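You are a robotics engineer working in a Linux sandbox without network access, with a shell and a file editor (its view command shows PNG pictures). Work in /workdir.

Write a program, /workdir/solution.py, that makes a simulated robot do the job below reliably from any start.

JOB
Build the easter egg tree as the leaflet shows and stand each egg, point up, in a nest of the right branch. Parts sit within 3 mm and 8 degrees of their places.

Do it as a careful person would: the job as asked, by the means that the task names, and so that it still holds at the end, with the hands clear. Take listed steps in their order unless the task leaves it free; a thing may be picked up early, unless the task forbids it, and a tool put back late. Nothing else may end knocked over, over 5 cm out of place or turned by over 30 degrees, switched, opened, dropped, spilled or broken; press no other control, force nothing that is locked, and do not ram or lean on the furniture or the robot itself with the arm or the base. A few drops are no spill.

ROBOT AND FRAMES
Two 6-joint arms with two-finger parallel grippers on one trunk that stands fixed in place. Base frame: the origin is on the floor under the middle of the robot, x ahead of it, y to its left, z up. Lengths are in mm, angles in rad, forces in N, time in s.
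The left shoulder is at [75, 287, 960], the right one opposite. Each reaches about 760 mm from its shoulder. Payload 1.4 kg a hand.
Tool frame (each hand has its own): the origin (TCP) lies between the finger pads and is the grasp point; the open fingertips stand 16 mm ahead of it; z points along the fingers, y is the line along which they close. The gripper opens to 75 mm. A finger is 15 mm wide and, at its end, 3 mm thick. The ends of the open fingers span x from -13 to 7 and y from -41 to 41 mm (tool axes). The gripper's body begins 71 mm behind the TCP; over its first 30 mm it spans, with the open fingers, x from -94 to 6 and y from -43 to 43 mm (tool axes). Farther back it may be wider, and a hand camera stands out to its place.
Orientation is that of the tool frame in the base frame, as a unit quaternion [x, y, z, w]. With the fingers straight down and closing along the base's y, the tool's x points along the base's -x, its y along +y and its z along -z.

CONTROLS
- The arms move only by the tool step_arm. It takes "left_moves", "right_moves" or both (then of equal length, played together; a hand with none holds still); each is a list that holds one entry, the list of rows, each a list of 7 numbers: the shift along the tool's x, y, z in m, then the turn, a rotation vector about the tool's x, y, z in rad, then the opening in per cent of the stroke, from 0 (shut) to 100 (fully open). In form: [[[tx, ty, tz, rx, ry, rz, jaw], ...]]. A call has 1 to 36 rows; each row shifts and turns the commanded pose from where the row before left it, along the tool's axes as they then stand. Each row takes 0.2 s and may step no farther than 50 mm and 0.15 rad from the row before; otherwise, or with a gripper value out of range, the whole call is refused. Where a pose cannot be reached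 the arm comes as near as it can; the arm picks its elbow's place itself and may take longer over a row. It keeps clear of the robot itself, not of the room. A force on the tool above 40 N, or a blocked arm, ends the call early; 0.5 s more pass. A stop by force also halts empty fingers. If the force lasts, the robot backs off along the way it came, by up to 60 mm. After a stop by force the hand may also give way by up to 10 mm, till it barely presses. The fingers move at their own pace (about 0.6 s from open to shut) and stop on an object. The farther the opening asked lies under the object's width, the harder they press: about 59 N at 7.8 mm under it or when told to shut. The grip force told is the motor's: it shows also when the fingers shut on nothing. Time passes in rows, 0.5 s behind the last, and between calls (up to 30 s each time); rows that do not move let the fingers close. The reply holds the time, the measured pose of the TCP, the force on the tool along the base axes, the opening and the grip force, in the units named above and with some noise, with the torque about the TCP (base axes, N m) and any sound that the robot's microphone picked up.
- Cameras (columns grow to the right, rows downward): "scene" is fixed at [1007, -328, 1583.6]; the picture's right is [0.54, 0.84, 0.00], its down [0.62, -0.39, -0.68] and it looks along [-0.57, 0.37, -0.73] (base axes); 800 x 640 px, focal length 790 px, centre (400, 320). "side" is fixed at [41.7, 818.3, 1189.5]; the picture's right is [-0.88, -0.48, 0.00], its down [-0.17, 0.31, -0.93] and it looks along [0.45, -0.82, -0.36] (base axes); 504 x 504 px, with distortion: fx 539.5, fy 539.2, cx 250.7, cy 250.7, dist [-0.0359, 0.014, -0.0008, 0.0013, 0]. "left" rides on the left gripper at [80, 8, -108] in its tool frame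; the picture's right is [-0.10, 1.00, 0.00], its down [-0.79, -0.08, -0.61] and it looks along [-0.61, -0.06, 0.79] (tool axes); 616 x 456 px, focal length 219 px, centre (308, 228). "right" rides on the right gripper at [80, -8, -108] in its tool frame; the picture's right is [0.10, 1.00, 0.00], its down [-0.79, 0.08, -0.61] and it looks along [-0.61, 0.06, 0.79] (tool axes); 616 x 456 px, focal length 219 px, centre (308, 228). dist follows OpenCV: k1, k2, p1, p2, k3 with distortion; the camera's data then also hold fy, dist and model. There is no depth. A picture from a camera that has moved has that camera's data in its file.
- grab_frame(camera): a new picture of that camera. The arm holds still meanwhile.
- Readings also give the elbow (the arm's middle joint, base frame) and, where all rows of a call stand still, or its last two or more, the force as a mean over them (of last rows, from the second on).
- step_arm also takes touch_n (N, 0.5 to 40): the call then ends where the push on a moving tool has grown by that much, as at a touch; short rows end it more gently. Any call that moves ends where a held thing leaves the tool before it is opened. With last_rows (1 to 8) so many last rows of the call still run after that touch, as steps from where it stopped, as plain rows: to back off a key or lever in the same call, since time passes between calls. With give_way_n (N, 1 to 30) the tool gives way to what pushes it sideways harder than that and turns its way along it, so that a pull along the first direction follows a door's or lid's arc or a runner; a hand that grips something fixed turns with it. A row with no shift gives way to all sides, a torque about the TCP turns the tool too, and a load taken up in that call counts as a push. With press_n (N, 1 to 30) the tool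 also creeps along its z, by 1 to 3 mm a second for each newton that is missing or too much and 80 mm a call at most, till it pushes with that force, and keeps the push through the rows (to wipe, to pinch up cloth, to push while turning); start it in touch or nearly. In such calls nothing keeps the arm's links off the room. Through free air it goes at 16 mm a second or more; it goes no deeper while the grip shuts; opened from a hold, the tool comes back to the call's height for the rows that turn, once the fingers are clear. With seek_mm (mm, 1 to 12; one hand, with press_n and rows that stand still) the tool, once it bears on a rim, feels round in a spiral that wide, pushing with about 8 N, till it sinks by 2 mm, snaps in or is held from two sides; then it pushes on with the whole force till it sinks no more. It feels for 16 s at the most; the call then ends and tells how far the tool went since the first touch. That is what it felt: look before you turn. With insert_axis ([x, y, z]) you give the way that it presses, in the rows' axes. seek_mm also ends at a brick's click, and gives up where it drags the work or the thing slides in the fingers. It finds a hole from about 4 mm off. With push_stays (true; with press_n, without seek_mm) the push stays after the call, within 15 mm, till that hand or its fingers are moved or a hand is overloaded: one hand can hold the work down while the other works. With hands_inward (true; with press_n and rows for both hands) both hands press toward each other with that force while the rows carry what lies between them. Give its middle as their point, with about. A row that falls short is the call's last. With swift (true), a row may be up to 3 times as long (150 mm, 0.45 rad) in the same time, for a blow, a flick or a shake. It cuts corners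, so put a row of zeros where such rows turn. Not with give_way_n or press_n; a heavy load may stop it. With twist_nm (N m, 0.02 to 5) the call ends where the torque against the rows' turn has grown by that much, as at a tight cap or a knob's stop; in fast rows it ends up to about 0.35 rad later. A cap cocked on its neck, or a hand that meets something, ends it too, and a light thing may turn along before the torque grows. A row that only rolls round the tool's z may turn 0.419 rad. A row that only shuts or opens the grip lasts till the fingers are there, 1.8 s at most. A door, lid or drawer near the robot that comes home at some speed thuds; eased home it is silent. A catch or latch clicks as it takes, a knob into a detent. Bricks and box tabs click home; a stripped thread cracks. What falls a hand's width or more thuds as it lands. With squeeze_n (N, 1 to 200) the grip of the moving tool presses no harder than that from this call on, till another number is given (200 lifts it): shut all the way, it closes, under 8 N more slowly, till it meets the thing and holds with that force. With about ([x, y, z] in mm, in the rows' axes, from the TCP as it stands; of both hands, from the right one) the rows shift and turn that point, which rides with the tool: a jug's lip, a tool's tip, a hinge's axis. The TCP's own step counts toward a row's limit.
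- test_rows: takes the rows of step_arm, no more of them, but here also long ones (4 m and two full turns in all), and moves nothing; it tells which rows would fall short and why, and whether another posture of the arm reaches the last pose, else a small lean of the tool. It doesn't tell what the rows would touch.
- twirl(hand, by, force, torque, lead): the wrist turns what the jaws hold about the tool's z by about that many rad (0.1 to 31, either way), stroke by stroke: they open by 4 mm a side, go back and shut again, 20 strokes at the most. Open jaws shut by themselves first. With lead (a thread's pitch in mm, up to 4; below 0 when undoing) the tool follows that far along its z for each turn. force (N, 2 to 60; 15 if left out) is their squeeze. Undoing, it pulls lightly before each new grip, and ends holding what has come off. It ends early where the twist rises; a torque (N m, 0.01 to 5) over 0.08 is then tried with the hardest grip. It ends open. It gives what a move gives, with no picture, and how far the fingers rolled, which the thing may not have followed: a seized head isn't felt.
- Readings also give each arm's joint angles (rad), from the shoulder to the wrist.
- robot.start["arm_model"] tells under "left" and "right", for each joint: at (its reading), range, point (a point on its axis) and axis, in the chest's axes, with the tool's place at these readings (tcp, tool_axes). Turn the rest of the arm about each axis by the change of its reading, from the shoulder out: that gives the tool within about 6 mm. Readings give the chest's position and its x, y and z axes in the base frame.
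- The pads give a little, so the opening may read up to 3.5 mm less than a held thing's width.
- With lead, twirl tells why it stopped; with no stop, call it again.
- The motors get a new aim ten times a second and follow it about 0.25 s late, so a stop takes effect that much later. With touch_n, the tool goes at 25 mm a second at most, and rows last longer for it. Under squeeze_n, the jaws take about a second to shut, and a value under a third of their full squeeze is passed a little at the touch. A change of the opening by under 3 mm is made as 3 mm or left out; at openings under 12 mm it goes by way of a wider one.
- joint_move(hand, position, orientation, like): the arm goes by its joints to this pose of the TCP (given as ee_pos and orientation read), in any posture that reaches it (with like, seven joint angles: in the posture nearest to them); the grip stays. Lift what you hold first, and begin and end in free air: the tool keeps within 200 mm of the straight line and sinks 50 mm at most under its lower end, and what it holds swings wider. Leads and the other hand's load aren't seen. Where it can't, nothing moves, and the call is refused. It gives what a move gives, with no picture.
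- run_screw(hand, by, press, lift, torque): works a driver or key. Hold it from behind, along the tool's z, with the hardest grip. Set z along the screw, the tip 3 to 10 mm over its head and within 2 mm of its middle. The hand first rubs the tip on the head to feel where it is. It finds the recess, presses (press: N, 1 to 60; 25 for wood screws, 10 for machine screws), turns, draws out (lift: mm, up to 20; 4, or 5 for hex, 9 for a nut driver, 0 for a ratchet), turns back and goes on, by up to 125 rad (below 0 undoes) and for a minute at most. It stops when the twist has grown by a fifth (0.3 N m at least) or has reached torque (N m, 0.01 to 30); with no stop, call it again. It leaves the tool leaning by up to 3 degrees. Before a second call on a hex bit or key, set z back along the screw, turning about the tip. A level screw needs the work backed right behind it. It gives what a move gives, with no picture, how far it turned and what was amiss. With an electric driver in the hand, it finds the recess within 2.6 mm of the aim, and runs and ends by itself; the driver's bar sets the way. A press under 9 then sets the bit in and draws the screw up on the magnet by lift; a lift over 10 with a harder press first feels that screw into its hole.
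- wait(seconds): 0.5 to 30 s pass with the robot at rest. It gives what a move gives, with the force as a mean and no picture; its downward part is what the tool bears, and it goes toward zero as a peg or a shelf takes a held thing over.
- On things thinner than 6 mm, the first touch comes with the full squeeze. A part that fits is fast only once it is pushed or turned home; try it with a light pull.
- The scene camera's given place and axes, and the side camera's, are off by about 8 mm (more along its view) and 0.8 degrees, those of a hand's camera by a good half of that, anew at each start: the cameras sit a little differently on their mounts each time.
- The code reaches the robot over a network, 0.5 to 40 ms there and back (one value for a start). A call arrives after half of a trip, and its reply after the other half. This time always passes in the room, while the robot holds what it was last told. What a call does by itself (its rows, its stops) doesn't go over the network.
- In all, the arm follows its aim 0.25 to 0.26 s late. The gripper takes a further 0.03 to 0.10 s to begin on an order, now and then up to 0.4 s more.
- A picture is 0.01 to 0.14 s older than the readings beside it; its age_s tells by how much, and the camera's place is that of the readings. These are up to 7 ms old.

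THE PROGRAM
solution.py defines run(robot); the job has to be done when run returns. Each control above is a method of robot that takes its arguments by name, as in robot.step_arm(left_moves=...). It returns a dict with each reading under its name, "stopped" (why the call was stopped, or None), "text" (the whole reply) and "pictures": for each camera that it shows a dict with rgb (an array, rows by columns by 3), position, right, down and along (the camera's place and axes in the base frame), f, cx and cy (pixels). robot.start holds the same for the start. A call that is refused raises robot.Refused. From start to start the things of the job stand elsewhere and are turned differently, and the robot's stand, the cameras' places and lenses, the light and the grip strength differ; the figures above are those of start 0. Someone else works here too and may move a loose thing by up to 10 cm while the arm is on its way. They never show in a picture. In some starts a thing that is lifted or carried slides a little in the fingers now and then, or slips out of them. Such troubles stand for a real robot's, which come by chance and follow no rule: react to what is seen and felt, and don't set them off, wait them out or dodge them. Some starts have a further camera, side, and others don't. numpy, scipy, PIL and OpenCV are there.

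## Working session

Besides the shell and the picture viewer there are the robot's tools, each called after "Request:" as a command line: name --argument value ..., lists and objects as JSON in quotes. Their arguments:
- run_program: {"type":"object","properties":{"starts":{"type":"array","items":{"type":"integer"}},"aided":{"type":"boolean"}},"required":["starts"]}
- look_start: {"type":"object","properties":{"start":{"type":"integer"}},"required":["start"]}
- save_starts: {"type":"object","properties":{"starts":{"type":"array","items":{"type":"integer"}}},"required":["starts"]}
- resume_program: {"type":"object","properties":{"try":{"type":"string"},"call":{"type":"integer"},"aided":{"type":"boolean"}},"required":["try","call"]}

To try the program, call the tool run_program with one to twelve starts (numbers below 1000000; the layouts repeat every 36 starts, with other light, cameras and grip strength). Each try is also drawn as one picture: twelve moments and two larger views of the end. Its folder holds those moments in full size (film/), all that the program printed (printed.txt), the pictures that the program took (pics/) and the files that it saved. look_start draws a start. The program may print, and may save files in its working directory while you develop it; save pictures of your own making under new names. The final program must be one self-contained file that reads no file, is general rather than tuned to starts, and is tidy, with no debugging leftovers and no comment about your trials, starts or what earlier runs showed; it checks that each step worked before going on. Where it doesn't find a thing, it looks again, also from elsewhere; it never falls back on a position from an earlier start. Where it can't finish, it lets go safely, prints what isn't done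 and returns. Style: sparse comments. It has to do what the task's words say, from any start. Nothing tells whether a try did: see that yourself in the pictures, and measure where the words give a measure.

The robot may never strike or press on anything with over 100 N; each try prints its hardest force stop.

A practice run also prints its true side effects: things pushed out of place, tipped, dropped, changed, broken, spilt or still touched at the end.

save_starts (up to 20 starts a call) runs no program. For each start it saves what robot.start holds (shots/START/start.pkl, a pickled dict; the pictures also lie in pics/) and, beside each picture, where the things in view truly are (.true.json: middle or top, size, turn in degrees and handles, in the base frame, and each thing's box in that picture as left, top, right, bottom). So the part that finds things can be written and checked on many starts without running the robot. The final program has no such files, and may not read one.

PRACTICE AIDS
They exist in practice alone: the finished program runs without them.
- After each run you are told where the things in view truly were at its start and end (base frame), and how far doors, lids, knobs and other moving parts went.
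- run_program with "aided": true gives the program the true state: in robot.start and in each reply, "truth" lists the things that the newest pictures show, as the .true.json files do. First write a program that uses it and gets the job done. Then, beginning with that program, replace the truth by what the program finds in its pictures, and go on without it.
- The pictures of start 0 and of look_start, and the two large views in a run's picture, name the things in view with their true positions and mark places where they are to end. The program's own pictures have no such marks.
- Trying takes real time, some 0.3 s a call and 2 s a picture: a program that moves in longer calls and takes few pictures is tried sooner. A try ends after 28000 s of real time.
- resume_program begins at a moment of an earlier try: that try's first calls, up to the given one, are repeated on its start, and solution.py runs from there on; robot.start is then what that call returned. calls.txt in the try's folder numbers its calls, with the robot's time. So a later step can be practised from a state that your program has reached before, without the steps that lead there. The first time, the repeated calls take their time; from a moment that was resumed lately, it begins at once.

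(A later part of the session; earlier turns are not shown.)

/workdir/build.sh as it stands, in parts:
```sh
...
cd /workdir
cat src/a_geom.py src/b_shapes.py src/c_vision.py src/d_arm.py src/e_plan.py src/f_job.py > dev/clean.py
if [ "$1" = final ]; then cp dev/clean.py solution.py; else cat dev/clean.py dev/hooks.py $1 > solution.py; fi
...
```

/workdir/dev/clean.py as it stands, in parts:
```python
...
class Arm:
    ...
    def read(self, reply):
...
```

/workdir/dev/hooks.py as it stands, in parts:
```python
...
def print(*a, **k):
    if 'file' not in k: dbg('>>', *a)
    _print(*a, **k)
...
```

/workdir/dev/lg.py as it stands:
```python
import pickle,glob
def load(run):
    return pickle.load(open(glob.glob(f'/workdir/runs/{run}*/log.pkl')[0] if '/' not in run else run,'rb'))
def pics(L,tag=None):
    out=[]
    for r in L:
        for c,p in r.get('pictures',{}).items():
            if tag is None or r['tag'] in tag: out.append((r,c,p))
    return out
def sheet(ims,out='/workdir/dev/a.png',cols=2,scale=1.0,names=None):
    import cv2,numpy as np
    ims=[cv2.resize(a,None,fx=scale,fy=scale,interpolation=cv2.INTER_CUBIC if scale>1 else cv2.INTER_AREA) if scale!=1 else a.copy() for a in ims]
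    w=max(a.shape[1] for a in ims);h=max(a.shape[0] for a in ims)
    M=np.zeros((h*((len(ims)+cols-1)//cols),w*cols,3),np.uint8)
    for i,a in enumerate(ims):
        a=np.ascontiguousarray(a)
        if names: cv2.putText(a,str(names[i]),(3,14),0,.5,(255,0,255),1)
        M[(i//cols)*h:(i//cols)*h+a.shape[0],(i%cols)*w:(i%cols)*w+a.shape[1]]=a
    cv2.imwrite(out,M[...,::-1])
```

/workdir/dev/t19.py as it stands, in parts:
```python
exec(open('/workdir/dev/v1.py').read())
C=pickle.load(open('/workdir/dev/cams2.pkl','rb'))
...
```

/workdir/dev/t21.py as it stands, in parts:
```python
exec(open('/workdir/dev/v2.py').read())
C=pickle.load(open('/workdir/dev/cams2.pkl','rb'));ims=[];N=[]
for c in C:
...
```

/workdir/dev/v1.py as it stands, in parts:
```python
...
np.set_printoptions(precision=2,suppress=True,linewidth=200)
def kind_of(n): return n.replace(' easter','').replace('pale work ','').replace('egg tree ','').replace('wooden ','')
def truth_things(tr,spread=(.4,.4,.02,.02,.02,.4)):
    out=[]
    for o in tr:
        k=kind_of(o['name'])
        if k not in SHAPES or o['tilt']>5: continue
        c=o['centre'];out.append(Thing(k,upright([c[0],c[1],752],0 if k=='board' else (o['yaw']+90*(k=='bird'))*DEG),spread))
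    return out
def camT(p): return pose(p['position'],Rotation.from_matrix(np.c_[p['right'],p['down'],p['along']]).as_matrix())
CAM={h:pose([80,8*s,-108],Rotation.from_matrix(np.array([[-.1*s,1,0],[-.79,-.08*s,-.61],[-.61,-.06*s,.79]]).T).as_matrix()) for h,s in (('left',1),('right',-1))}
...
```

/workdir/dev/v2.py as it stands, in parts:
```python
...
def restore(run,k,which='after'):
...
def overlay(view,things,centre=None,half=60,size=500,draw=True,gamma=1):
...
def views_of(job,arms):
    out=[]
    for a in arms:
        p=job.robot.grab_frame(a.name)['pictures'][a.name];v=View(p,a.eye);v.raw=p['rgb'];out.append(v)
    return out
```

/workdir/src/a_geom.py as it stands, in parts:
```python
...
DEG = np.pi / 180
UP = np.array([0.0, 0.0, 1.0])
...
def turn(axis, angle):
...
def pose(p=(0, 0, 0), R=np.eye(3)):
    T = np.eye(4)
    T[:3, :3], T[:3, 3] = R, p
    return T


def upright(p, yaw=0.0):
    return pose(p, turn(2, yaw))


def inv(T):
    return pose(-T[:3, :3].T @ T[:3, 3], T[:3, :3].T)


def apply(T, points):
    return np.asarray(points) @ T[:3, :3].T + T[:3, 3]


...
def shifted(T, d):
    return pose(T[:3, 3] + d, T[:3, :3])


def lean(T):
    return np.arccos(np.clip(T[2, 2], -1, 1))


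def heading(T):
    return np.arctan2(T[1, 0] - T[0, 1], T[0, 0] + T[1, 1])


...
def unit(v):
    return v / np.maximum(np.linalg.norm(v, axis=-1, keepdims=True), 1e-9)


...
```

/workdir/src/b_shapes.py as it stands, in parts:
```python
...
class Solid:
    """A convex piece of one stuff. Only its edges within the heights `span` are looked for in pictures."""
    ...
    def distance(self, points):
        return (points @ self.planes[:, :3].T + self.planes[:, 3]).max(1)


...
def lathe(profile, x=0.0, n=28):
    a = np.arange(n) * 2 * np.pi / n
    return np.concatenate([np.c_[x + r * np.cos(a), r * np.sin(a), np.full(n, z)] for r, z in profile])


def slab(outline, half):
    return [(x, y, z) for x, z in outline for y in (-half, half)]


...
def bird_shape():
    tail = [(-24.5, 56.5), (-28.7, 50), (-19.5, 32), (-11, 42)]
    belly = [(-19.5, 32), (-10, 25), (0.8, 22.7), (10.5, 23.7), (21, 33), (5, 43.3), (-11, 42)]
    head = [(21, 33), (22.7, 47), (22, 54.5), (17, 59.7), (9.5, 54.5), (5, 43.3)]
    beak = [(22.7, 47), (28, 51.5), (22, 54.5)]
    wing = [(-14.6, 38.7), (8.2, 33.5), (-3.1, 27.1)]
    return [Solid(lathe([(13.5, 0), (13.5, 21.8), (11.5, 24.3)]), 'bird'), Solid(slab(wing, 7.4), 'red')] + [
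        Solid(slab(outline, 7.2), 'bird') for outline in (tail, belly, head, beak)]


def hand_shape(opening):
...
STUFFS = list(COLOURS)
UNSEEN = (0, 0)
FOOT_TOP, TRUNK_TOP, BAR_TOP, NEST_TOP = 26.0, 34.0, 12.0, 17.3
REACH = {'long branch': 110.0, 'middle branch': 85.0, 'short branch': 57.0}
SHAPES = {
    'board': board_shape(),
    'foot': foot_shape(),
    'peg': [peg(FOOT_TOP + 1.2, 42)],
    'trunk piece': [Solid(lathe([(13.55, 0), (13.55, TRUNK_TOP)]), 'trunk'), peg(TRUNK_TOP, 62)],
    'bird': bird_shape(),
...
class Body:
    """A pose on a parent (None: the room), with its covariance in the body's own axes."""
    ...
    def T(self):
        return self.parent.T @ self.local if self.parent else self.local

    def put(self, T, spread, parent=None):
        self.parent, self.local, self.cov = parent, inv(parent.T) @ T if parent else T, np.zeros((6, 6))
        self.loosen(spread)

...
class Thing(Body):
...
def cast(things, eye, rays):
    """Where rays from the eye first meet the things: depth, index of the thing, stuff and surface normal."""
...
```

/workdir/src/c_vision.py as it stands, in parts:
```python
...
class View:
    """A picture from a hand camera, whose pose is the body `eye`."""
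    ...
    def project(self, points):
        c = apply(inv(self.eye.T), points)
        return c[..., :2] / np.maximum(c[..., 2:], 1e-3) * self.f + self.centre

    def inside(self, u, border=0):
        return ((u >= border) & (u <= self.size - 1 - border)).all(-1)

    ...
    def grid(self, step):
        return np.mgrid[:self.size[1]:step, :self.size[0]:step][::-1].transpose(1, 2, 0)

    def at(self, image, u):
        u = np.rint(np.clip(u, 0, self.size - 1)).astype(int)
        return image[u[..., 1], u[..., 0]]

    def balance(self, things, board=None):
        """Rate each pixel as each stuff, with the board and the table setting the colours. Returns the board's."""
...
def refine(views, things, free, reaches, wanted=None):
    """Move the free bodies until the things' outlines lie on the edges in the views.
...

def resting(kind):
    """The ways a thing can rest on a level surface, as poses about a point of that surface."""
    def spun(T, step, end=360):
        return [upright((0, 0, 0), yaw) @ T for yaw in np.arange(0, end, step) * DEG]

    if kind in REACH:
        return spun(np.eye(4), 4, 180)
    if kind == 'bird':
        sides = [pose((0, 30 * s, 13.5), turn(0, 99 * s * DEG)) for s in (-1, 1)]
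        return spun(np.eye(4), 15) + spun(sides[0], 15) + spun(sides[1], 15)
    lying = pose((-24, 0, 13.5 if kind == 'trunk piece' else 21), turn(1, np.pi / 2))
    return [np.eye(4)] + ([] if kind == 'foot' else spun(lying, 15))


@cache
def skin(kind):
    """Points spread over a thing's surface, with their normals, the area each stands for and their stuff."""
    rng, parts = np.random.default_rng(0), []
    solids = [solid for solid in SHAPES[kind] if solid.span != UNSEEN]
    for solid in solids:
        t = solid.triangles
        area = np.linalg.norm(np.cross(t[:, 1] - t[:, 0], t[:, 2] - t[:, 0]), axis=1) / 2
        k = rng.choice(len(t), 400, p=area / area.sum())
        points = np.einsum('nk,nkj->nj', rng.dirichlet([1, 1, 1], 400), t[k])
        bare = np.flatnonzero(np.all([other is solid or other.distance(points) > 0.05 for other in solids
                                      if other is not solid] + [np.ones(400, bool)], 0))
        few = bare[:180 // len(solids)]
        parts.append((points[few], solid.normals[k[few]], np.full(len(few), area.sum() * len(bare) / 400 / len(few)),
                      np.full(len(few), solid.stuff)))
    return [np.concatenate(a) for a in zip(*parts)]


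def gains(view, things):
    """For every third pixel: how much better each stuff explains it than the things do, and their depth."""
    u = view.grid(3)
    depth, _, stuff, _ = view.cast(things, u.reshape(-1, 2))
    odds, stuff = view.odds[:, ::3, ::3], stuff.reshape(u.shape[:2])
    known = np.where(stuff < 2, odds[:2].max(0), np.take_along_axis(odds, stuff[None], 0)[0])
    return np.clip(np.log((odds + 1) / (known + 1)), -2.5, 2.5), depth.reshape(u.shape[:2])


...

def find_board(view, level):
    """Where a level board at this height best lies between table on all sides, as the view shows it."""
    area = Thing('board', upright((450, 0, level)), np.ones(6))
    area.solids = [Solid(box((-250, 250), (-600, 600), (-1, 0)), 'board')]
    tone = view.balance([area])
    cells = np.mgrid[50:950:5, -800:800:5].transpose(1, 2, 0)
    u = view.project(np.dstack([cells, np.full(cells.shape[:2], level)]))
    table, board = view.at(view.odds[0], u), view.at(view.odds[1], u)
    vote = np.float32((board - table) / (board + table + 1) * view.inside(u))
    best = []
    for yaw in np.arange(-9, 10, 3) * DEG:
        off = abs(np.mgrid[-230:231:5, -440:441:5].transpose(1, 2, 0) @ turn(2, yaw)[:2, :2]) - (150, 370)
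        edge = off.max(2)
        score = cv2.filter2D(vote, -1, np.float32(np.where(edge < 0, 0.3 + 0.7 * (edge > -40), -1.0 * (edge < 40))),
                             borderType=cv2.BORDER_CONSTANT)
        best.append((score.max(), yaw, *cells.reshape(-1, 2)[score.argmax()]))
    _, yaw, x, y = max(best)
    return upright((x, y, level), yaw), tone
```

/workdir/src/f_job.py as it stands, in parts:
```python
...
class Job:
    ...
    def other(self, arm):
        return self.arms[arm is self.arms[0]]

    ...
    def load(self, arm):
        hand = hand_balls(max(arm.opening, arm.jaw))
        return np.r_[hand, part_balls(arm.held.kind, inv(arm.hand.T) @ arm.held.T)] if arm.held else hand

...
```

```bash
cd /workdir && sed -n 80,92p runs/008_start0/calls.txt; ls runs/008_start0/pics | sed -n 80,110p | tr '\n' ' '; cat > dev/t23.py <<'E'
exec(open('/workdir/dev/v2.py').read())
job,arms=restore('008_start0',34)
L,R=job.arms
print(L.hand.T[:3,3],R.hand.T[:3,3])
job2,_=restore('008_start0',35,'before')
print(job2.arms[0].hand.T,job2.arms[0].reply)
E
python3 dev/t23.py
```

```text
80 183.9 s grab_frame
81 186.1 s step_arm
82 186.1 s grab_frame
83 188.8 s step_arm
84 188.9 s grab_frame
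85 190.8 s step_arm
86 197.6 s step_arm
87 201.1 s step_arm
88 201.8 s joint_move
89 202.9 s wait
90 208.1 s step_arm
91 208.1 s grab_frame
92 211.3 s step_arm
095_right.png 096_left.json 096_left.png 099_left.json 099_left.png 101_left.json 101_left.png 103_left.json 103_left.png 105_left.json 105_left.png 114_right.json 114_right.png 116_right.json 116_right.png 118_left.json 118_left.png 120_left.json 120_left.png 122_left.json 122_left.png 125_left.json 125_left.png 130_left.json 130_left.png 131_right.json 131_right.png 133_left.json 133_left.png 134_right.json 134_right.png [534.66 280.52 771.37] [448.44  57.6  828.21]
[[ -0.72  -0.7    0.02 499.01]
 [ -0.69   0.72   0.09 215.64]
 [ -0.07   0.05  -1.   816.5 ]
 [  0.     0.     0.     1.  ]] {'stopped': None, 'text': 'time: 202.9\nleft_ee_pos: [489.3, 220.6, 817.3]\nleft_orientation: [-0.404, 0.914, 0.032, -0.017]\nleft_contact_force: [-1.1, -0.7, -0.1]\nleft_mean force: [-0.95, 0.04, -0.52]\nleft_wrist_torque: [0.0, -0.02, 0.01]\nleft_grip_width: 0.0\nleft_gripper_force: 33.0\nleft_joint angles: [0.115, 0.927, 0.0, 1.131, 1.145, 1.609, 0.949]\nleft_elbow: [290.2, 273.0, 1117.9]\nright_ee_pos: [280.8, -460.9, 973.5]\nright_orientation: [0.247, 0.969, -0.003, 0.002]\nright_contact_force: [0.5, 0.1, -0.4]\nright_mean force: [0.21, 0.06, 0.11]\nright_wrist_torque: [-0.02, -0.01, 0.01]\nright_grip_width: 36.9\nright_gripper_force: 0.0\nright_joint angles: [-0.609, 0.166, 0.0, 1.672, 1.299, 1.576, -0.11]\nright_elbow: [112.0, -335.9, 1220.0]\nchest position: [-0.1, 0.1, 960.0]\nchest axes: [[1.0, 0.0, 0.0], [0.0, 1.0, 0.0], [0.0, 0.0, 1.0]]', 'time': 202.9, 'left_ee_pos': [489.3, 220.6, 817.3], 'left_orientation': [-0.404, 0.914, 0.032, -0.017], 'left_contact_force': [-1.1, -0.7, -0.1], 'left_mean force': [-0.95, 0.04,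 -0.52], 'left_wrist_torque': [0.0, -0.02, 0.01], 'left_grip_width': 0.0, 'left_gripper_force': 33.0, 'left_joint angles': [0.115, 0.927, 0.0, 1.131, 1.145, 1.609, 0.949], 'left_elbow': [290.2, 273.0, 1117.9], 'right_ee_pos': [280.8, -460.9, 973.5], 'right_orientation': [0.247, 0.969, -0.003, 0.002], 'right_contact_force': [0.5, 0.1, -0.4], 'right_mean force': [0.21, 0.06, 0.11], 'right_wrist_torque': [-0.02, -0.01, 0.01], 'right_grip_width': 36.9, 'right_gripper_force': 0.0, 'right_joint angles': [-0.609, 0.166, 0.0, 1.672, 1.299, 1.576, -0.11], 'right_elbow': [112.0, -335.9, 1220.0], 'chest position': [-0.1, 0.1, 960.0], 'chest axes': [[1.0, 0.0, 0.0], [0.0, 1.0, 0.0], [0.0, 0.0, 1.0]]}
```

```bash
cd /workdir && cat dev/lg.py | head -30; cat > dev/t23.py <<'E'
exec(open('/workdir/dev/v2.py').read())
ims=[]
for k in (33,34,36,37,39,40):
    job,arms=restore('008_start0',k)
    for v in views_of(job,arms): ims.append(overlay(v,job.things,size=616,draw=k in(33,34,40)))
im=np.vstack([np.hstack(ims[i:i+2]) for i in (0,2,4)])
cv2.imwrite('dev/a.png',im[...,::-1])
E
python3 dev/t23.py
```

```text
import pickle,glob
def load(run):
    return pickle.load(open(glob.glob(f'/workdir/runs/{run}*/log.pkl')[0] if '/' not in run else run,'rb'))
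def pics(L,tag=None):
    out=[]
    for r in L:
        for c,p in r.get('pictures',{}).items():
            if tag is None or r['tag'] in tag: out.append((r,c,p))
    return out
def sheet(ims,out='/workdir/dev/a.png',cols=2,scale=1.0,names=None):
    import cv2,numpy as np
    ims=[cv2.resize(a,None,fx=scale,fy=scale,interpolation=cv2.INTER_CUBIC if scale>1 else cv2.INTER_AREA) if scale!=1 else a.copy() for a in ims]
    w=max(a.shape[1] for a in ims);h=max(a.shape[0] for a in ims)
    M=np.zeros((h*((len(ims)+cols-1)//cols),w*cols,3),np.uint8)
    for i,a in enumerate(ims):
        a=np.ascontiguousarray(a)
        if names: cv2.putText(a,str(names[i]),(3,14),0,.5,(255,0,255),1)
        M[(i//cols)*h:(i//cols)*h+a.shape[0],(i%cols)*w:(i%cols)*w+a.shape[1]]=a
    cv2.imwrite(out,M[...,::-1])
```

View /workdir/dev/a.png

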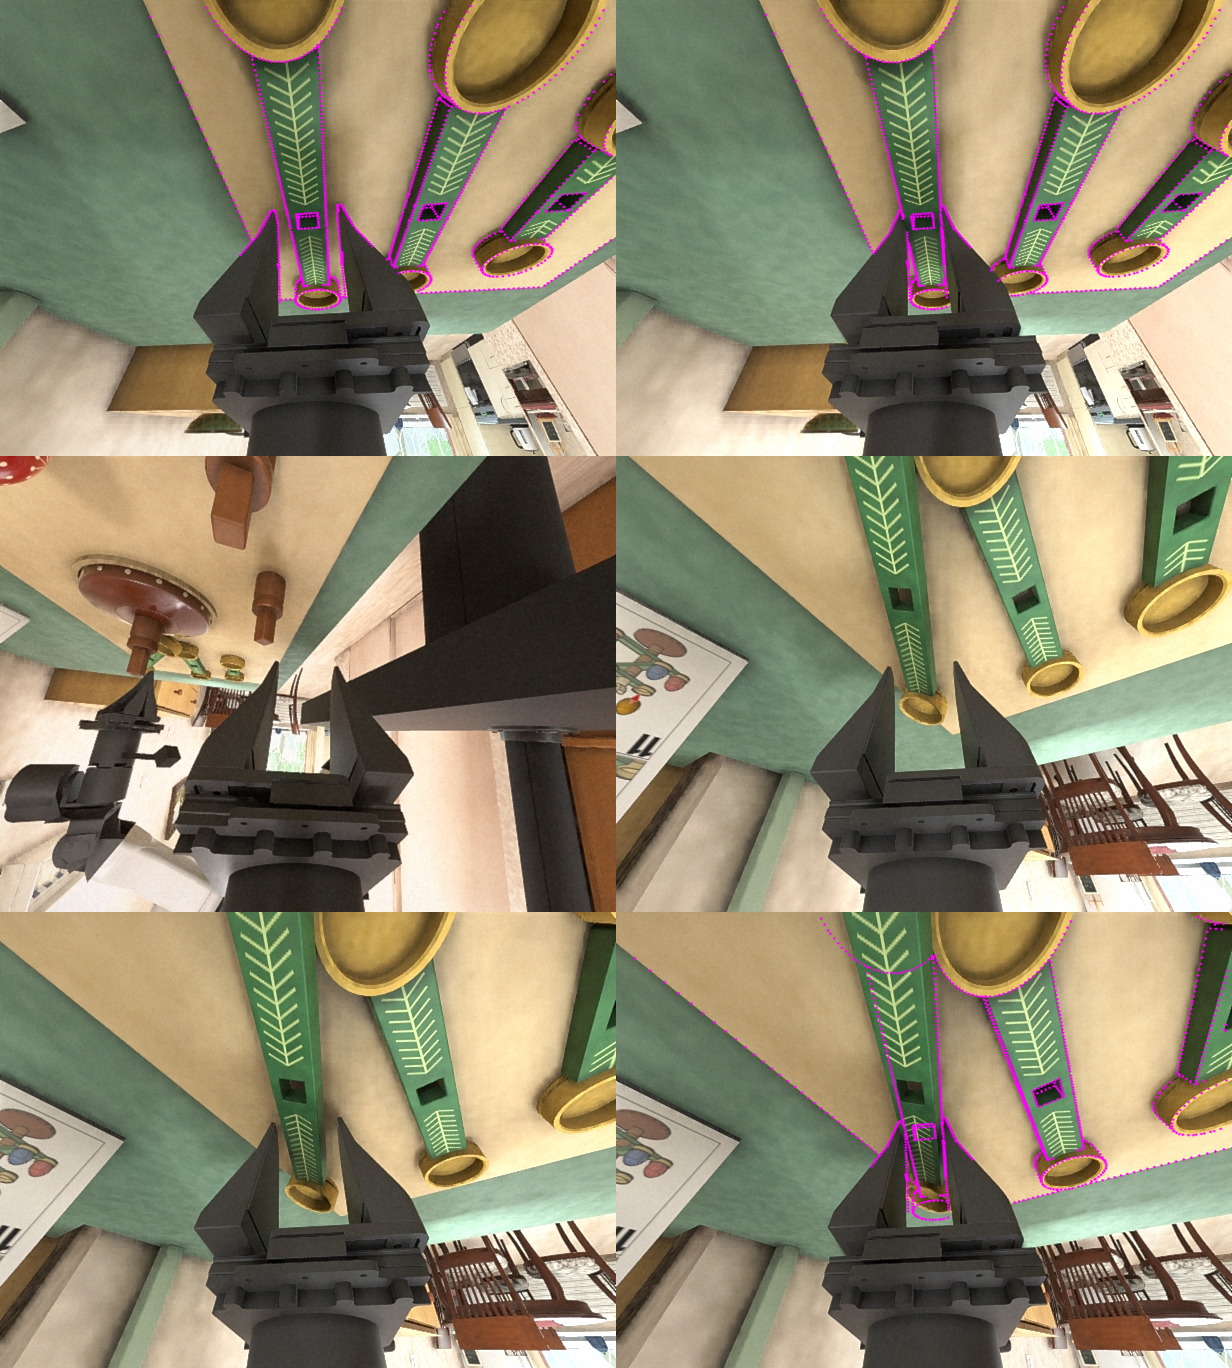

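```bash
cd /workdir && head -1 runs/008_start0/log.txt | tr ';' '\n' | tail -2; cat > dev/t23.py <<'E'
exec(open('/workdir/dev/v2.py').read())
ims=[]
job,arms=restore('008_start0',0);v=views_of(job,arms)[1];b=apply(job.board.T,(-80,-320,30))
ims.append(overlay(v,job.things,b,50,400,draw=False))
for k in (1,2,4,6,9):
    job,arms=restore('008_start0',k)
    for v in views_of(job,arms): ims.append(overlay(v,job.things,b,50,400,draw=k==1))
im=np.vstack([np.hstack(ims[i:i+3]) for i in (0,3)])
cv2.imwrite('dev/a.png',im[...,::-1])
E
python3 dev/t23.py
```

```text
 tp [ -80.1 -248.8    0.6] lean 0.7 hd -1.7 q1.35
 bi [ -80.5 -320.1    0.1] lean 0.4 hd -0.8 q1.16
```

View /workdir/dev/a.png

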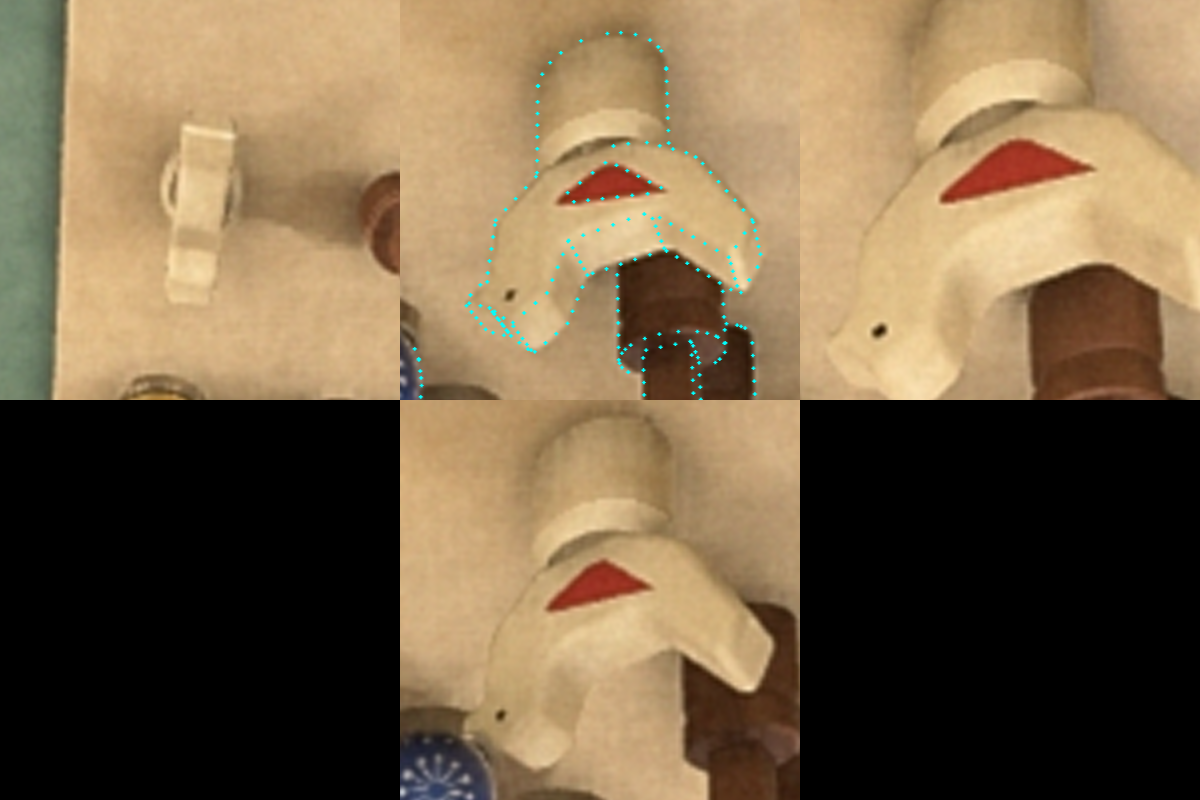

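```bash
cd /workdir && cp -r src src_v1 && python3 - <<'E'
s=open('src/c_vision.py').read()
i=s.index('def resting(kind):'); j=s.index('def find_board(')
new='''def resting(kind):
    """The ways a thing can rest on a level surface, as poses about the point under its most telling colour."""
    def spun(T, step, end=360):
        return [upright((0, 0, 0), yaw) @ T for yaw in np.arange(0, end, step) * DEG]

    if kind in REACH:
        return spun(np.eye(4), 4, 180)
    if kind == 'bird':
        sides = [pose((0, 32 * s, 13.5), turn(0, 99 * s * DEG)) for s in (-1, 1)]
        return spun(np.eye(4), 15) + spun(sides[0], 15) + spun(sides[1], 15)
    lying = pose((-24, 0, 13.5 if kind == 'trunk piece' else 21), turn(1, np.pi / 2))
    return [np.eye(4)] + ([] if kind == 'foot' else spun(lying, 15))


@cache
def skin(kind):
    """Points spread over a thing's surface, with their normals, the area each stands for and their stuff."""
    rng, parts = np.random.default_rng(0), []
    solids = [solid for solid in SHAPES[kind] if solid.span != UNSEEN]
    for solid in solids:
        t = solid.triangles
        area = np.linalg.norm(np.cross(t[:, 1] - t[:, 0], t[:, 2] - t[:, 0]), axis=1) / 2
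        k = rng.choice(len(t), 400, p=area / area.sum())
        points = np.einsum('nk,nkj->nj', rng.dirichlet([1, 1, 1], 400), t[k])
        bare = np.flatnonzero(np.all([other is solid or other.distance(points) > 0.05 for other in solids], 0))
        few = bare[:180 // len(solids)]
        parts.append((points[few], solid.normals[k[few]], np.full(len(few), area.sum() * len(bare) / 400 / len(few)),
                      np.full(len(few), solid.stuff)))
    return [np.concatenate(a) for a in zip(*parts)]


def gains(view, things):
    """For every third pixel: how much better each stuff explains it than the things do, and their depth."""
    u = view.grid(3)
    depth, _, stuff, _ = view.cast(things, u.reshape(-1, 2))
    odds, stuff = view.odds[:, ::3, ::3].copy(), stuff.reshape(u.shape[:2])
    odds[PALE] = odds[PALE].max(0)
    known = np.where(stuff < 2, odds[:2].max(0), np.take_along_axis(odds, stuff[None], 0)[0])
    gain = np.clip(np.log((odds + 1) / (known + 1)), -2.5, 2.5)
    gain[PALE] *= 0.2
    return gain, depth.reshape(u.shape[:2])


def evidence(views, maps, surface, T, shifts):
    """How much a thing posed at T and moved by each of the shifts adds to explaining the views."""
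    points, normals, area, stuff = surface
    points, normals, total = apply(T, points), normals @ T[:3, :3].T, 0
    for view, (gain, depth) in zip(views, maps):
        to_eye = view.eye.T[:3, 3] - points - shifts[:, None]
        far = np.linalg.norm(to_eye, axis=2)
        pixels = area * np.maximum((to_eye * normals).sum(2), 0) * view.f ** 2 / far ** 3
        u = view.project(points + shifts[:, None])
        col, row = np.moveaxis(((np.clip(u, 0, view.size - 3) + 1.5) / 3).astype(int), 2, 0)
        total = total + (gain[stuff, row, col] * pixels * view.inside(u) * (depth[row, col] > far - 6)).sum(1)
    return total


def candidates(views, things, kind, spots):
    """The likeliest resting poses of one more thing of this kind, among the spots, with their evidence."""
    maps, rests, hint = [gains(view, things) for view in views], resting(kind), 0
    for (view, (gain, _)), up in product(zip(views, maps), (20, 33) if kind == 'bird' else (16,)):
        near, u = ndimage.uniform_filter(np.maximum(gain[SHAPES[kind][0].stuff], -0.3), 3), view.project(spots + UP * up)
        hint = hint + np.maximum(near[tuple((np.clip(u, 0, view.size - 1)[:, ::-1] / 3).astype(int).T)], 0) * view.inside(u)
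    spots = spots[np.argsort(-hint)[:max(min((hint > 0.2).sum(), 900), 1)]]
    scores = np.array([evidence(views, maps, skin(kind), T, spots) for T in rests])
    ways = np.array([T[:3, ::2].ravel() * 1.5 if kind == 'bird' else T[:3, 2] for T in rests])
    found = []
    for _ in range(10 if kind == 'bird' else 4):
        i, j = np.unravel_index(scores.argmax(), scores.shape)
        if scores[i, j] > max(0, 0.3 * found[0][1] if found else 0):
            found.append((shifted(rests[i], spots[j]), scores[i, j]))
        scores[np.ix_(np.linalg.norm(ways - ways[i], axis=1) < 1.2, np.linalg.norm(spots - spots[j], axis=1) < 25)] = 0
    return found


def shows_wing(views, bird):
    """Whether a view shows the bird's red wing, with pale wood all round it."""
    for view in views:
        side = np.sign(apply(inv(bird.T), view.eye.T[:3, 3])[1])
        wing, wood = (view.project(apply(bird.T, [(x, 7.3 * side, z) for x, z in points])) for points in (
            ((-8, 35), (-3, 33), (2, 33), (-3, 30)), ((-19, 42), (-13, 30), (5, 27), (14, 34), (10, 42), (16, 50), (-2, 40))))
        red = view.odds[[STUFFS.index('red'), STUFFS.index('foot'), STUFFS.index('trunk')]].max(0) > view.odds[PALE].max(0)
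        pale = view.odds[PALE].max(0) > np.delete(view.odds, PALE, 0).max(0) / 3
        if view.inside(wood).all() and np.ptp(wing, axis=0).max() > 5 and view.at(red, wing).sum() >= 3 and view.at(pale, wood).sum() >= 6:
            return True
    return False


def fit_alone(views, things, thing, T, spread, reaches):
    """Fit one thing from the pose T; returns how well its outline is borne out, its pose and covariance."""
    thing.put(T, spread, thing.parent)
    seen, share = refine(views, things, [thing], reaches, [thing])[thing]
    sharpness = sum((view.last.weight * np.exp(-2 * view.last.miss ** 2)).sum() for view in views) / max(seen, 1)
    return share + sharpness, thing.local, thing.cov


def fit_spin(views, things, thing, spread):
    """Fit a thing with a square peg, trying the turns about its own axis that the outline could mistake."""
    T = thing.T
    _, thing.local, thing.cov = max((fit_alone(views, things, thing, T @ upright((0, 0, 0), a * DEG), spread, (3, 2, 1.5))
                                     for a in (0, 18, -18, 36, -36)), key=lambda fit: fit[0])


def find(views, things, kind, spots):
    """One more thing of this kind as the views show it, or None."""
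    thing, fits = Thing(kind, np.eye(4), np.ones(6)), []
    for T, score in candidates(views, things, kind, spots):
        spread = (5, 5, 2, 10, 10, 15) if lean(T) > 1 else (5, 5, 1, 1, 1, 15)
        quality, T, _ = fit_alone(views, things + [thing], thing, T, spread, (8, 4, 2, 1.5))
        if quality > 0.5 and (kind != 'bird' or shows_wing(views, thing)):
            fits.append((quality * score ** (0.1 if kind == 'bird' else 0.6), quality, T, spread))
    if not fits:
        return None
    _, thing.quality, T, spread = max(fits, key=lambda fit: fit[0])
    thing.put(T, spread)
    if kind == 'trunk piece':
        fit_spin(views, things + [thing], thing, spread)
    return thing


'''
open('src/c_vision.py','w').write(s[:i]+new+s[j:])
s=open('src/b_shapes.py').read()
s=s.replace("""    return [Solid(lathe([(13.5, 0), (13.5, 21.8), (11.5, 24.3)]), 'bird'), Solid(slab(wing, 7.4), 'red')] + [""","""    return [Solid(slab(wing, 7.4), 'red'), Solid(lathe([(13.5, 0), (13.5, 21.8), (11.5, 24.3)]), 'bird')] + [""")
s=s.replace("UNSEEN = (0, 0)","PALE = [STUFFS.index('board'), STUFFS.index('bird')]\nUNSEEN = (0, 0)")
open('src/b_shapes.py','w').write(s)
E
cat > dev/t22.py <<'E'
exec(open('/workdir/dev/v2.py').read())
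exec(open('/workdir/dev/v1.py').read().split("def kind_of")[1].split("def camT")[0].join(["def kind_of",""]))
C=pickle.load(open('/workdir/dev/cams2.pkl','rb'))
def rep(tag,v,t,centre,axis,t0):
    ray=np.array(centre,float)-v.eye.T[:3,3];vis=abs(unit(ray)@axis)*200/np.linalg.norm(ray)*v.inside(v.project(np.array(centre,float)),15)
    if t is None and vis<.15: return
    print(tag,'vis %.2f'%vis,None if t is None else ('err %.0f'%np.linalg.norm(apply(t.T,(0,0,30))-centre),round(heading(t.T)/DEG),round(lean(t.T)/DEG),round(t.quality,2)),'%.1fs'%(time.time()-t0))
if sys.argv[1]=='a':
  for c in C:
    if c['f']<.75: continue
    o=[o for o in c['tr'] if 'bird' in o['name']][0]
    things=[t for t in truth_things(c['tr']) if t.kind!='bird'];B=[t for t in things if t.kind=='board'][0]
    eye=Body(c['T']);hand=Thing('hand',np.eye(4),np.ones(6));hand.solids=hand_shape(c['w']);s=1 if c['h']=='right' else -1
    hand.local=c['T']@inv(pose([80,-8*s,-108],Rotation.from_matrix(np.array([[.1*s,1,0],[-.79,.08*s,-.61],[-.61,.06*s,.79]]).T).as_matrix()));things.append(hand)
    v=View(c['p'],eye);v.balance(things)
    g=np.mgrid[-220:171:4,-540:541:4].reshape(2,-1).T;spots=apply(B.T,np.c_[g,np.where((abs(g)<(150,370)).all(1),0,-12)])
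    t0=time.time();t=find([v],things,'bird',spots)
    rep('%s %s %s y%d t%d'%(c['st'],c['h'][0],c['tag'],o['yaw']+90,o['tilt']),v,t,o['centre'],UP if o['tilt']>30 else turn(2,(o['yaw']+90)*DEG)[:,1],t0)
else:
  for k in list(range(1,23))+[23,35,36,74]:
    job,arms=restore('008_start0',k);job.parts=[p for p in job.parts if p.kind!='bird'];vs=views_of(job,arms);vs[0].balance(job.things,arms[0].tone)
    t0=time.time();t=find(vs,job.things,'bird',job.spots());rep(k,vs[0],t,apply(job.board.T,(-80,-320,30)),np.array([0,1,0]),t0)
E
export OMP_NUM_THREADS=1; (timeout 550 python3 dev/t22.py a > dev/a.txt 2>&1 &) ; python3 dev/t22.py b; sleep 100; cat dev/a.txt
```

```text
Traceback (most recent call last):
  File "/workdir/dev/t22.py", line 17, in <module>
    t0=time.time();t=find([v],things,'bird',spots)
                     ~~~~^^^^^^^^^^^^^^^^^^^^^^^^^
  File "c_vision", line 260, in find
  File "c_vision", line 218, in candidates
  File "c_vision", line 178, in skin
ValueError: setting an array element with a sequence. The requested array has an inhomogeneous shape after 1 dimensions. The detected shape was (6,) + inhomogeneous part.Traceback (most recent call last):
  File "/workdir/dev/t22.py", line 22, in <module>
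    t0=time.time();t=find(vs,job.things,'bird',job.spots());rep(k,vs[0],t,apply(job.board.T,(-80,-320,30)),np.array([0,1,0]),t0)
                     ~~~~^^^^^^^^^^^^^^^^^^^^^^^^^^^^^^^^^^
  File "c_vision", line 260, in find
  File "c_vision", line 218, in candidates
  File "c_vision", line 178, in skin
    return _wrapreduction_any_all(a, np.logical_and, 'all', axis, out,
                                  keepdims=keepdims, where=where)
    return ufunc.reduce(obj, axis, bool, out, **passkwargs)
           ~~~~~~~~~~~~^^^^^^^^^^^^^^^^^^^^^^^^^^^^^^^^^^^^
ValueError: setting an array element with a sequence. The requested array has an inhomogeneous shape after 1 dimensions. The detected shape was (6,) + inhomogeneous part.
```

```bash
cd /workdir && sed -i 's/np.all(\[other is solid or other.distance(points) > 0.05 for other in solids\], 0)/np.all([(other.distance(points) > 0.05) | (other is solid) for other in solids], 0)/' src/c_vision.py && export OMP_NUM_THREADS=1; timeout 550 python3 dev/t22.py a > dev/a.txt 2>&1 & OMP_NUM_THREADS=1 python3 /workdir/dev/t22.py b; wait; cat /workdir/dev/a.txt
```

```text
1 vis 0.71 ('err 1', 0, 1, np.float64(0.88)) 0.5s
2 vis 0.88 ('err 21', 142, 94, np.float64(0.6)) 0.2s
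3 vis 0.23 None 1.1s
5 vis 0.27 None 1.1s
6 vis 0.74 ('err 28', -143, 101, np.float64(0.68)) 0.5s
7 vis 0.37 None 0.1s
8 vis 0.29 None 0.1s
10 vis 0.39 None 0.1s
12 vis 0.22 None 0.0s
14 vis 0.19 None 1.6s
15 vis 0.22 None 0.0s
17 vis 0.87 ('err 20', -18, 95, np.float64(0.59)) 0.3s
18 vis 0.23 None 0.1s
20 vis 0.28 None 0.4s
21 vis 0.74 ('err 28', -138, 102, np.float64(0.57)) 0.4s
22 vis 0.37 None 0.2s
23 vis 0.75 ('err 2', -7, 1, np.float64(0.55)) 0.2s
35 vis 0.59 ('err 20', 141, 95, np.float64(0.61)) 0.1s
74 vis 0.29 None 0.1s
2 l start y175 t99 vis 0.19 None 0.2s
2 r start y175 t99 vis 0.43 None 0.1s
2 r survey y175 t99 vis 0.45 None 0.3s
2 r r2 y175 t99 vis 0.47 None 0.1s
2 r lying y175 t99 vis 0.82 None 0.1s
2 r lying y175 t99 vis 0.83 ('err 1', -6, 99, np.float64(1.28)) 1.0s
2 r birdback y175 t99 vis 0.42 None 0.1s
4 l l1 y0 t0 vis 0.30 None 0.5s
4 l foot y0 t0 vis 0.41 ('err 1', -6, 0, np.float64(1.21)) 0.3s
4 l foot90 y0 t0 vis 0.38 None 0.4s
4 r r1 y0 t0 vis 0.26 None 0.8s
4 r r2 y0 t0 vis 0.28 None 0.1s
4 r r3 y0 t0 vis 0.42 ('err 0', -1, 0, np.float64(1.11)) 0.4s
4 r lying y0 t0 vis 0.37 None 0.5s
4 r lying y0 t0 vis 0.45 ('err 1', -141, 0, np.float64(1.16)) 0.4s
4 r lying y0 t0 vis 0.45 None 0.1s
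4 r lying y0 t0 vis 0.60 None 0.7s
13 l start y0 t0 vis 0.30 None 0.2s
13 l l1 y0 t0 vis 0.30 None 0.3s
13 l foot y0 t0 vis 0.41 ('err 1', -3, 0, np.float64(1.2)) 0.1s
13 l foot90 y0 t0 vis 0.38 None 0.1s
13 r r1 y0 t0 vis 0.22 None 0.8s
13 r r2 y0 t0 vis 0.31 None 0.3s
13 r r3 y0 t0 vis 0.47 None 0.3s
13 r lying y0 t0 vis 0.60 None 1.0s
13 r lying y0 t0 vis 0.53 None 1.5s
27 l start y0 t0 vis 0.33 ('err 25', 60, 101, np.float64(0.63)) 0.1s
27 l l1 y0 t0 vis 0.30 None 0.0s
27 l foot y0 t0 vis 0.41 None 0.1s
27 l foot90 y0 t0 vis 0.38 None 0.0s
27 r r1 y0 t0 vis 0.26 None 0.2s
27 r r2 y0 t0 vis 0.27 None 0.2s
27 r r3 y0 t0 vis 0.40 None 0.4s
27 r lying y0 t0 vis 0.53 None 0.5s
27 r lying y0 t0 vis 0.46 None 0.3s
27 r lying y0 t0 vis 0.55 None 0.5s
27 r lying y0 t0 vis 0.16 None 0.2s
27 r birdside y0 t0 vis 1.01 ('err 1', -2, 1, np.float64(1.05)) 1.2s
0 l rand y0 t0 vis 0.43 None 0.1s
0 l rand y0 t0 vis 0.43 None 0.5s
0 l rand y0 t0 vis 0.44 None 0.0s
0 l rand y0 t0 vis 0.43 None 0.4s
0 l rand y0 t0 vis 0.44 None 0.1s
0 l rand y0 t0 vis 0.45 None 0.1s
0 l rand y0 t0 vis 0.44 None 0.1s
0 l rand y0 t0 vis 0.44 None 0.1s
0 l rand y0 t0 vis 0.43 None 0.2s
0 l rand y0 t0 vis 0.42 None 0.0s
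0 l rand y0 t0 vis 0.43 None 0.4s
0 l rand y0 t0 vis 0.43 None 0.3s
0 l rand y0 t0 vis 0.43 None 0.2s
0 l rand y0 t0 vis 0.44 None 0.1s
```

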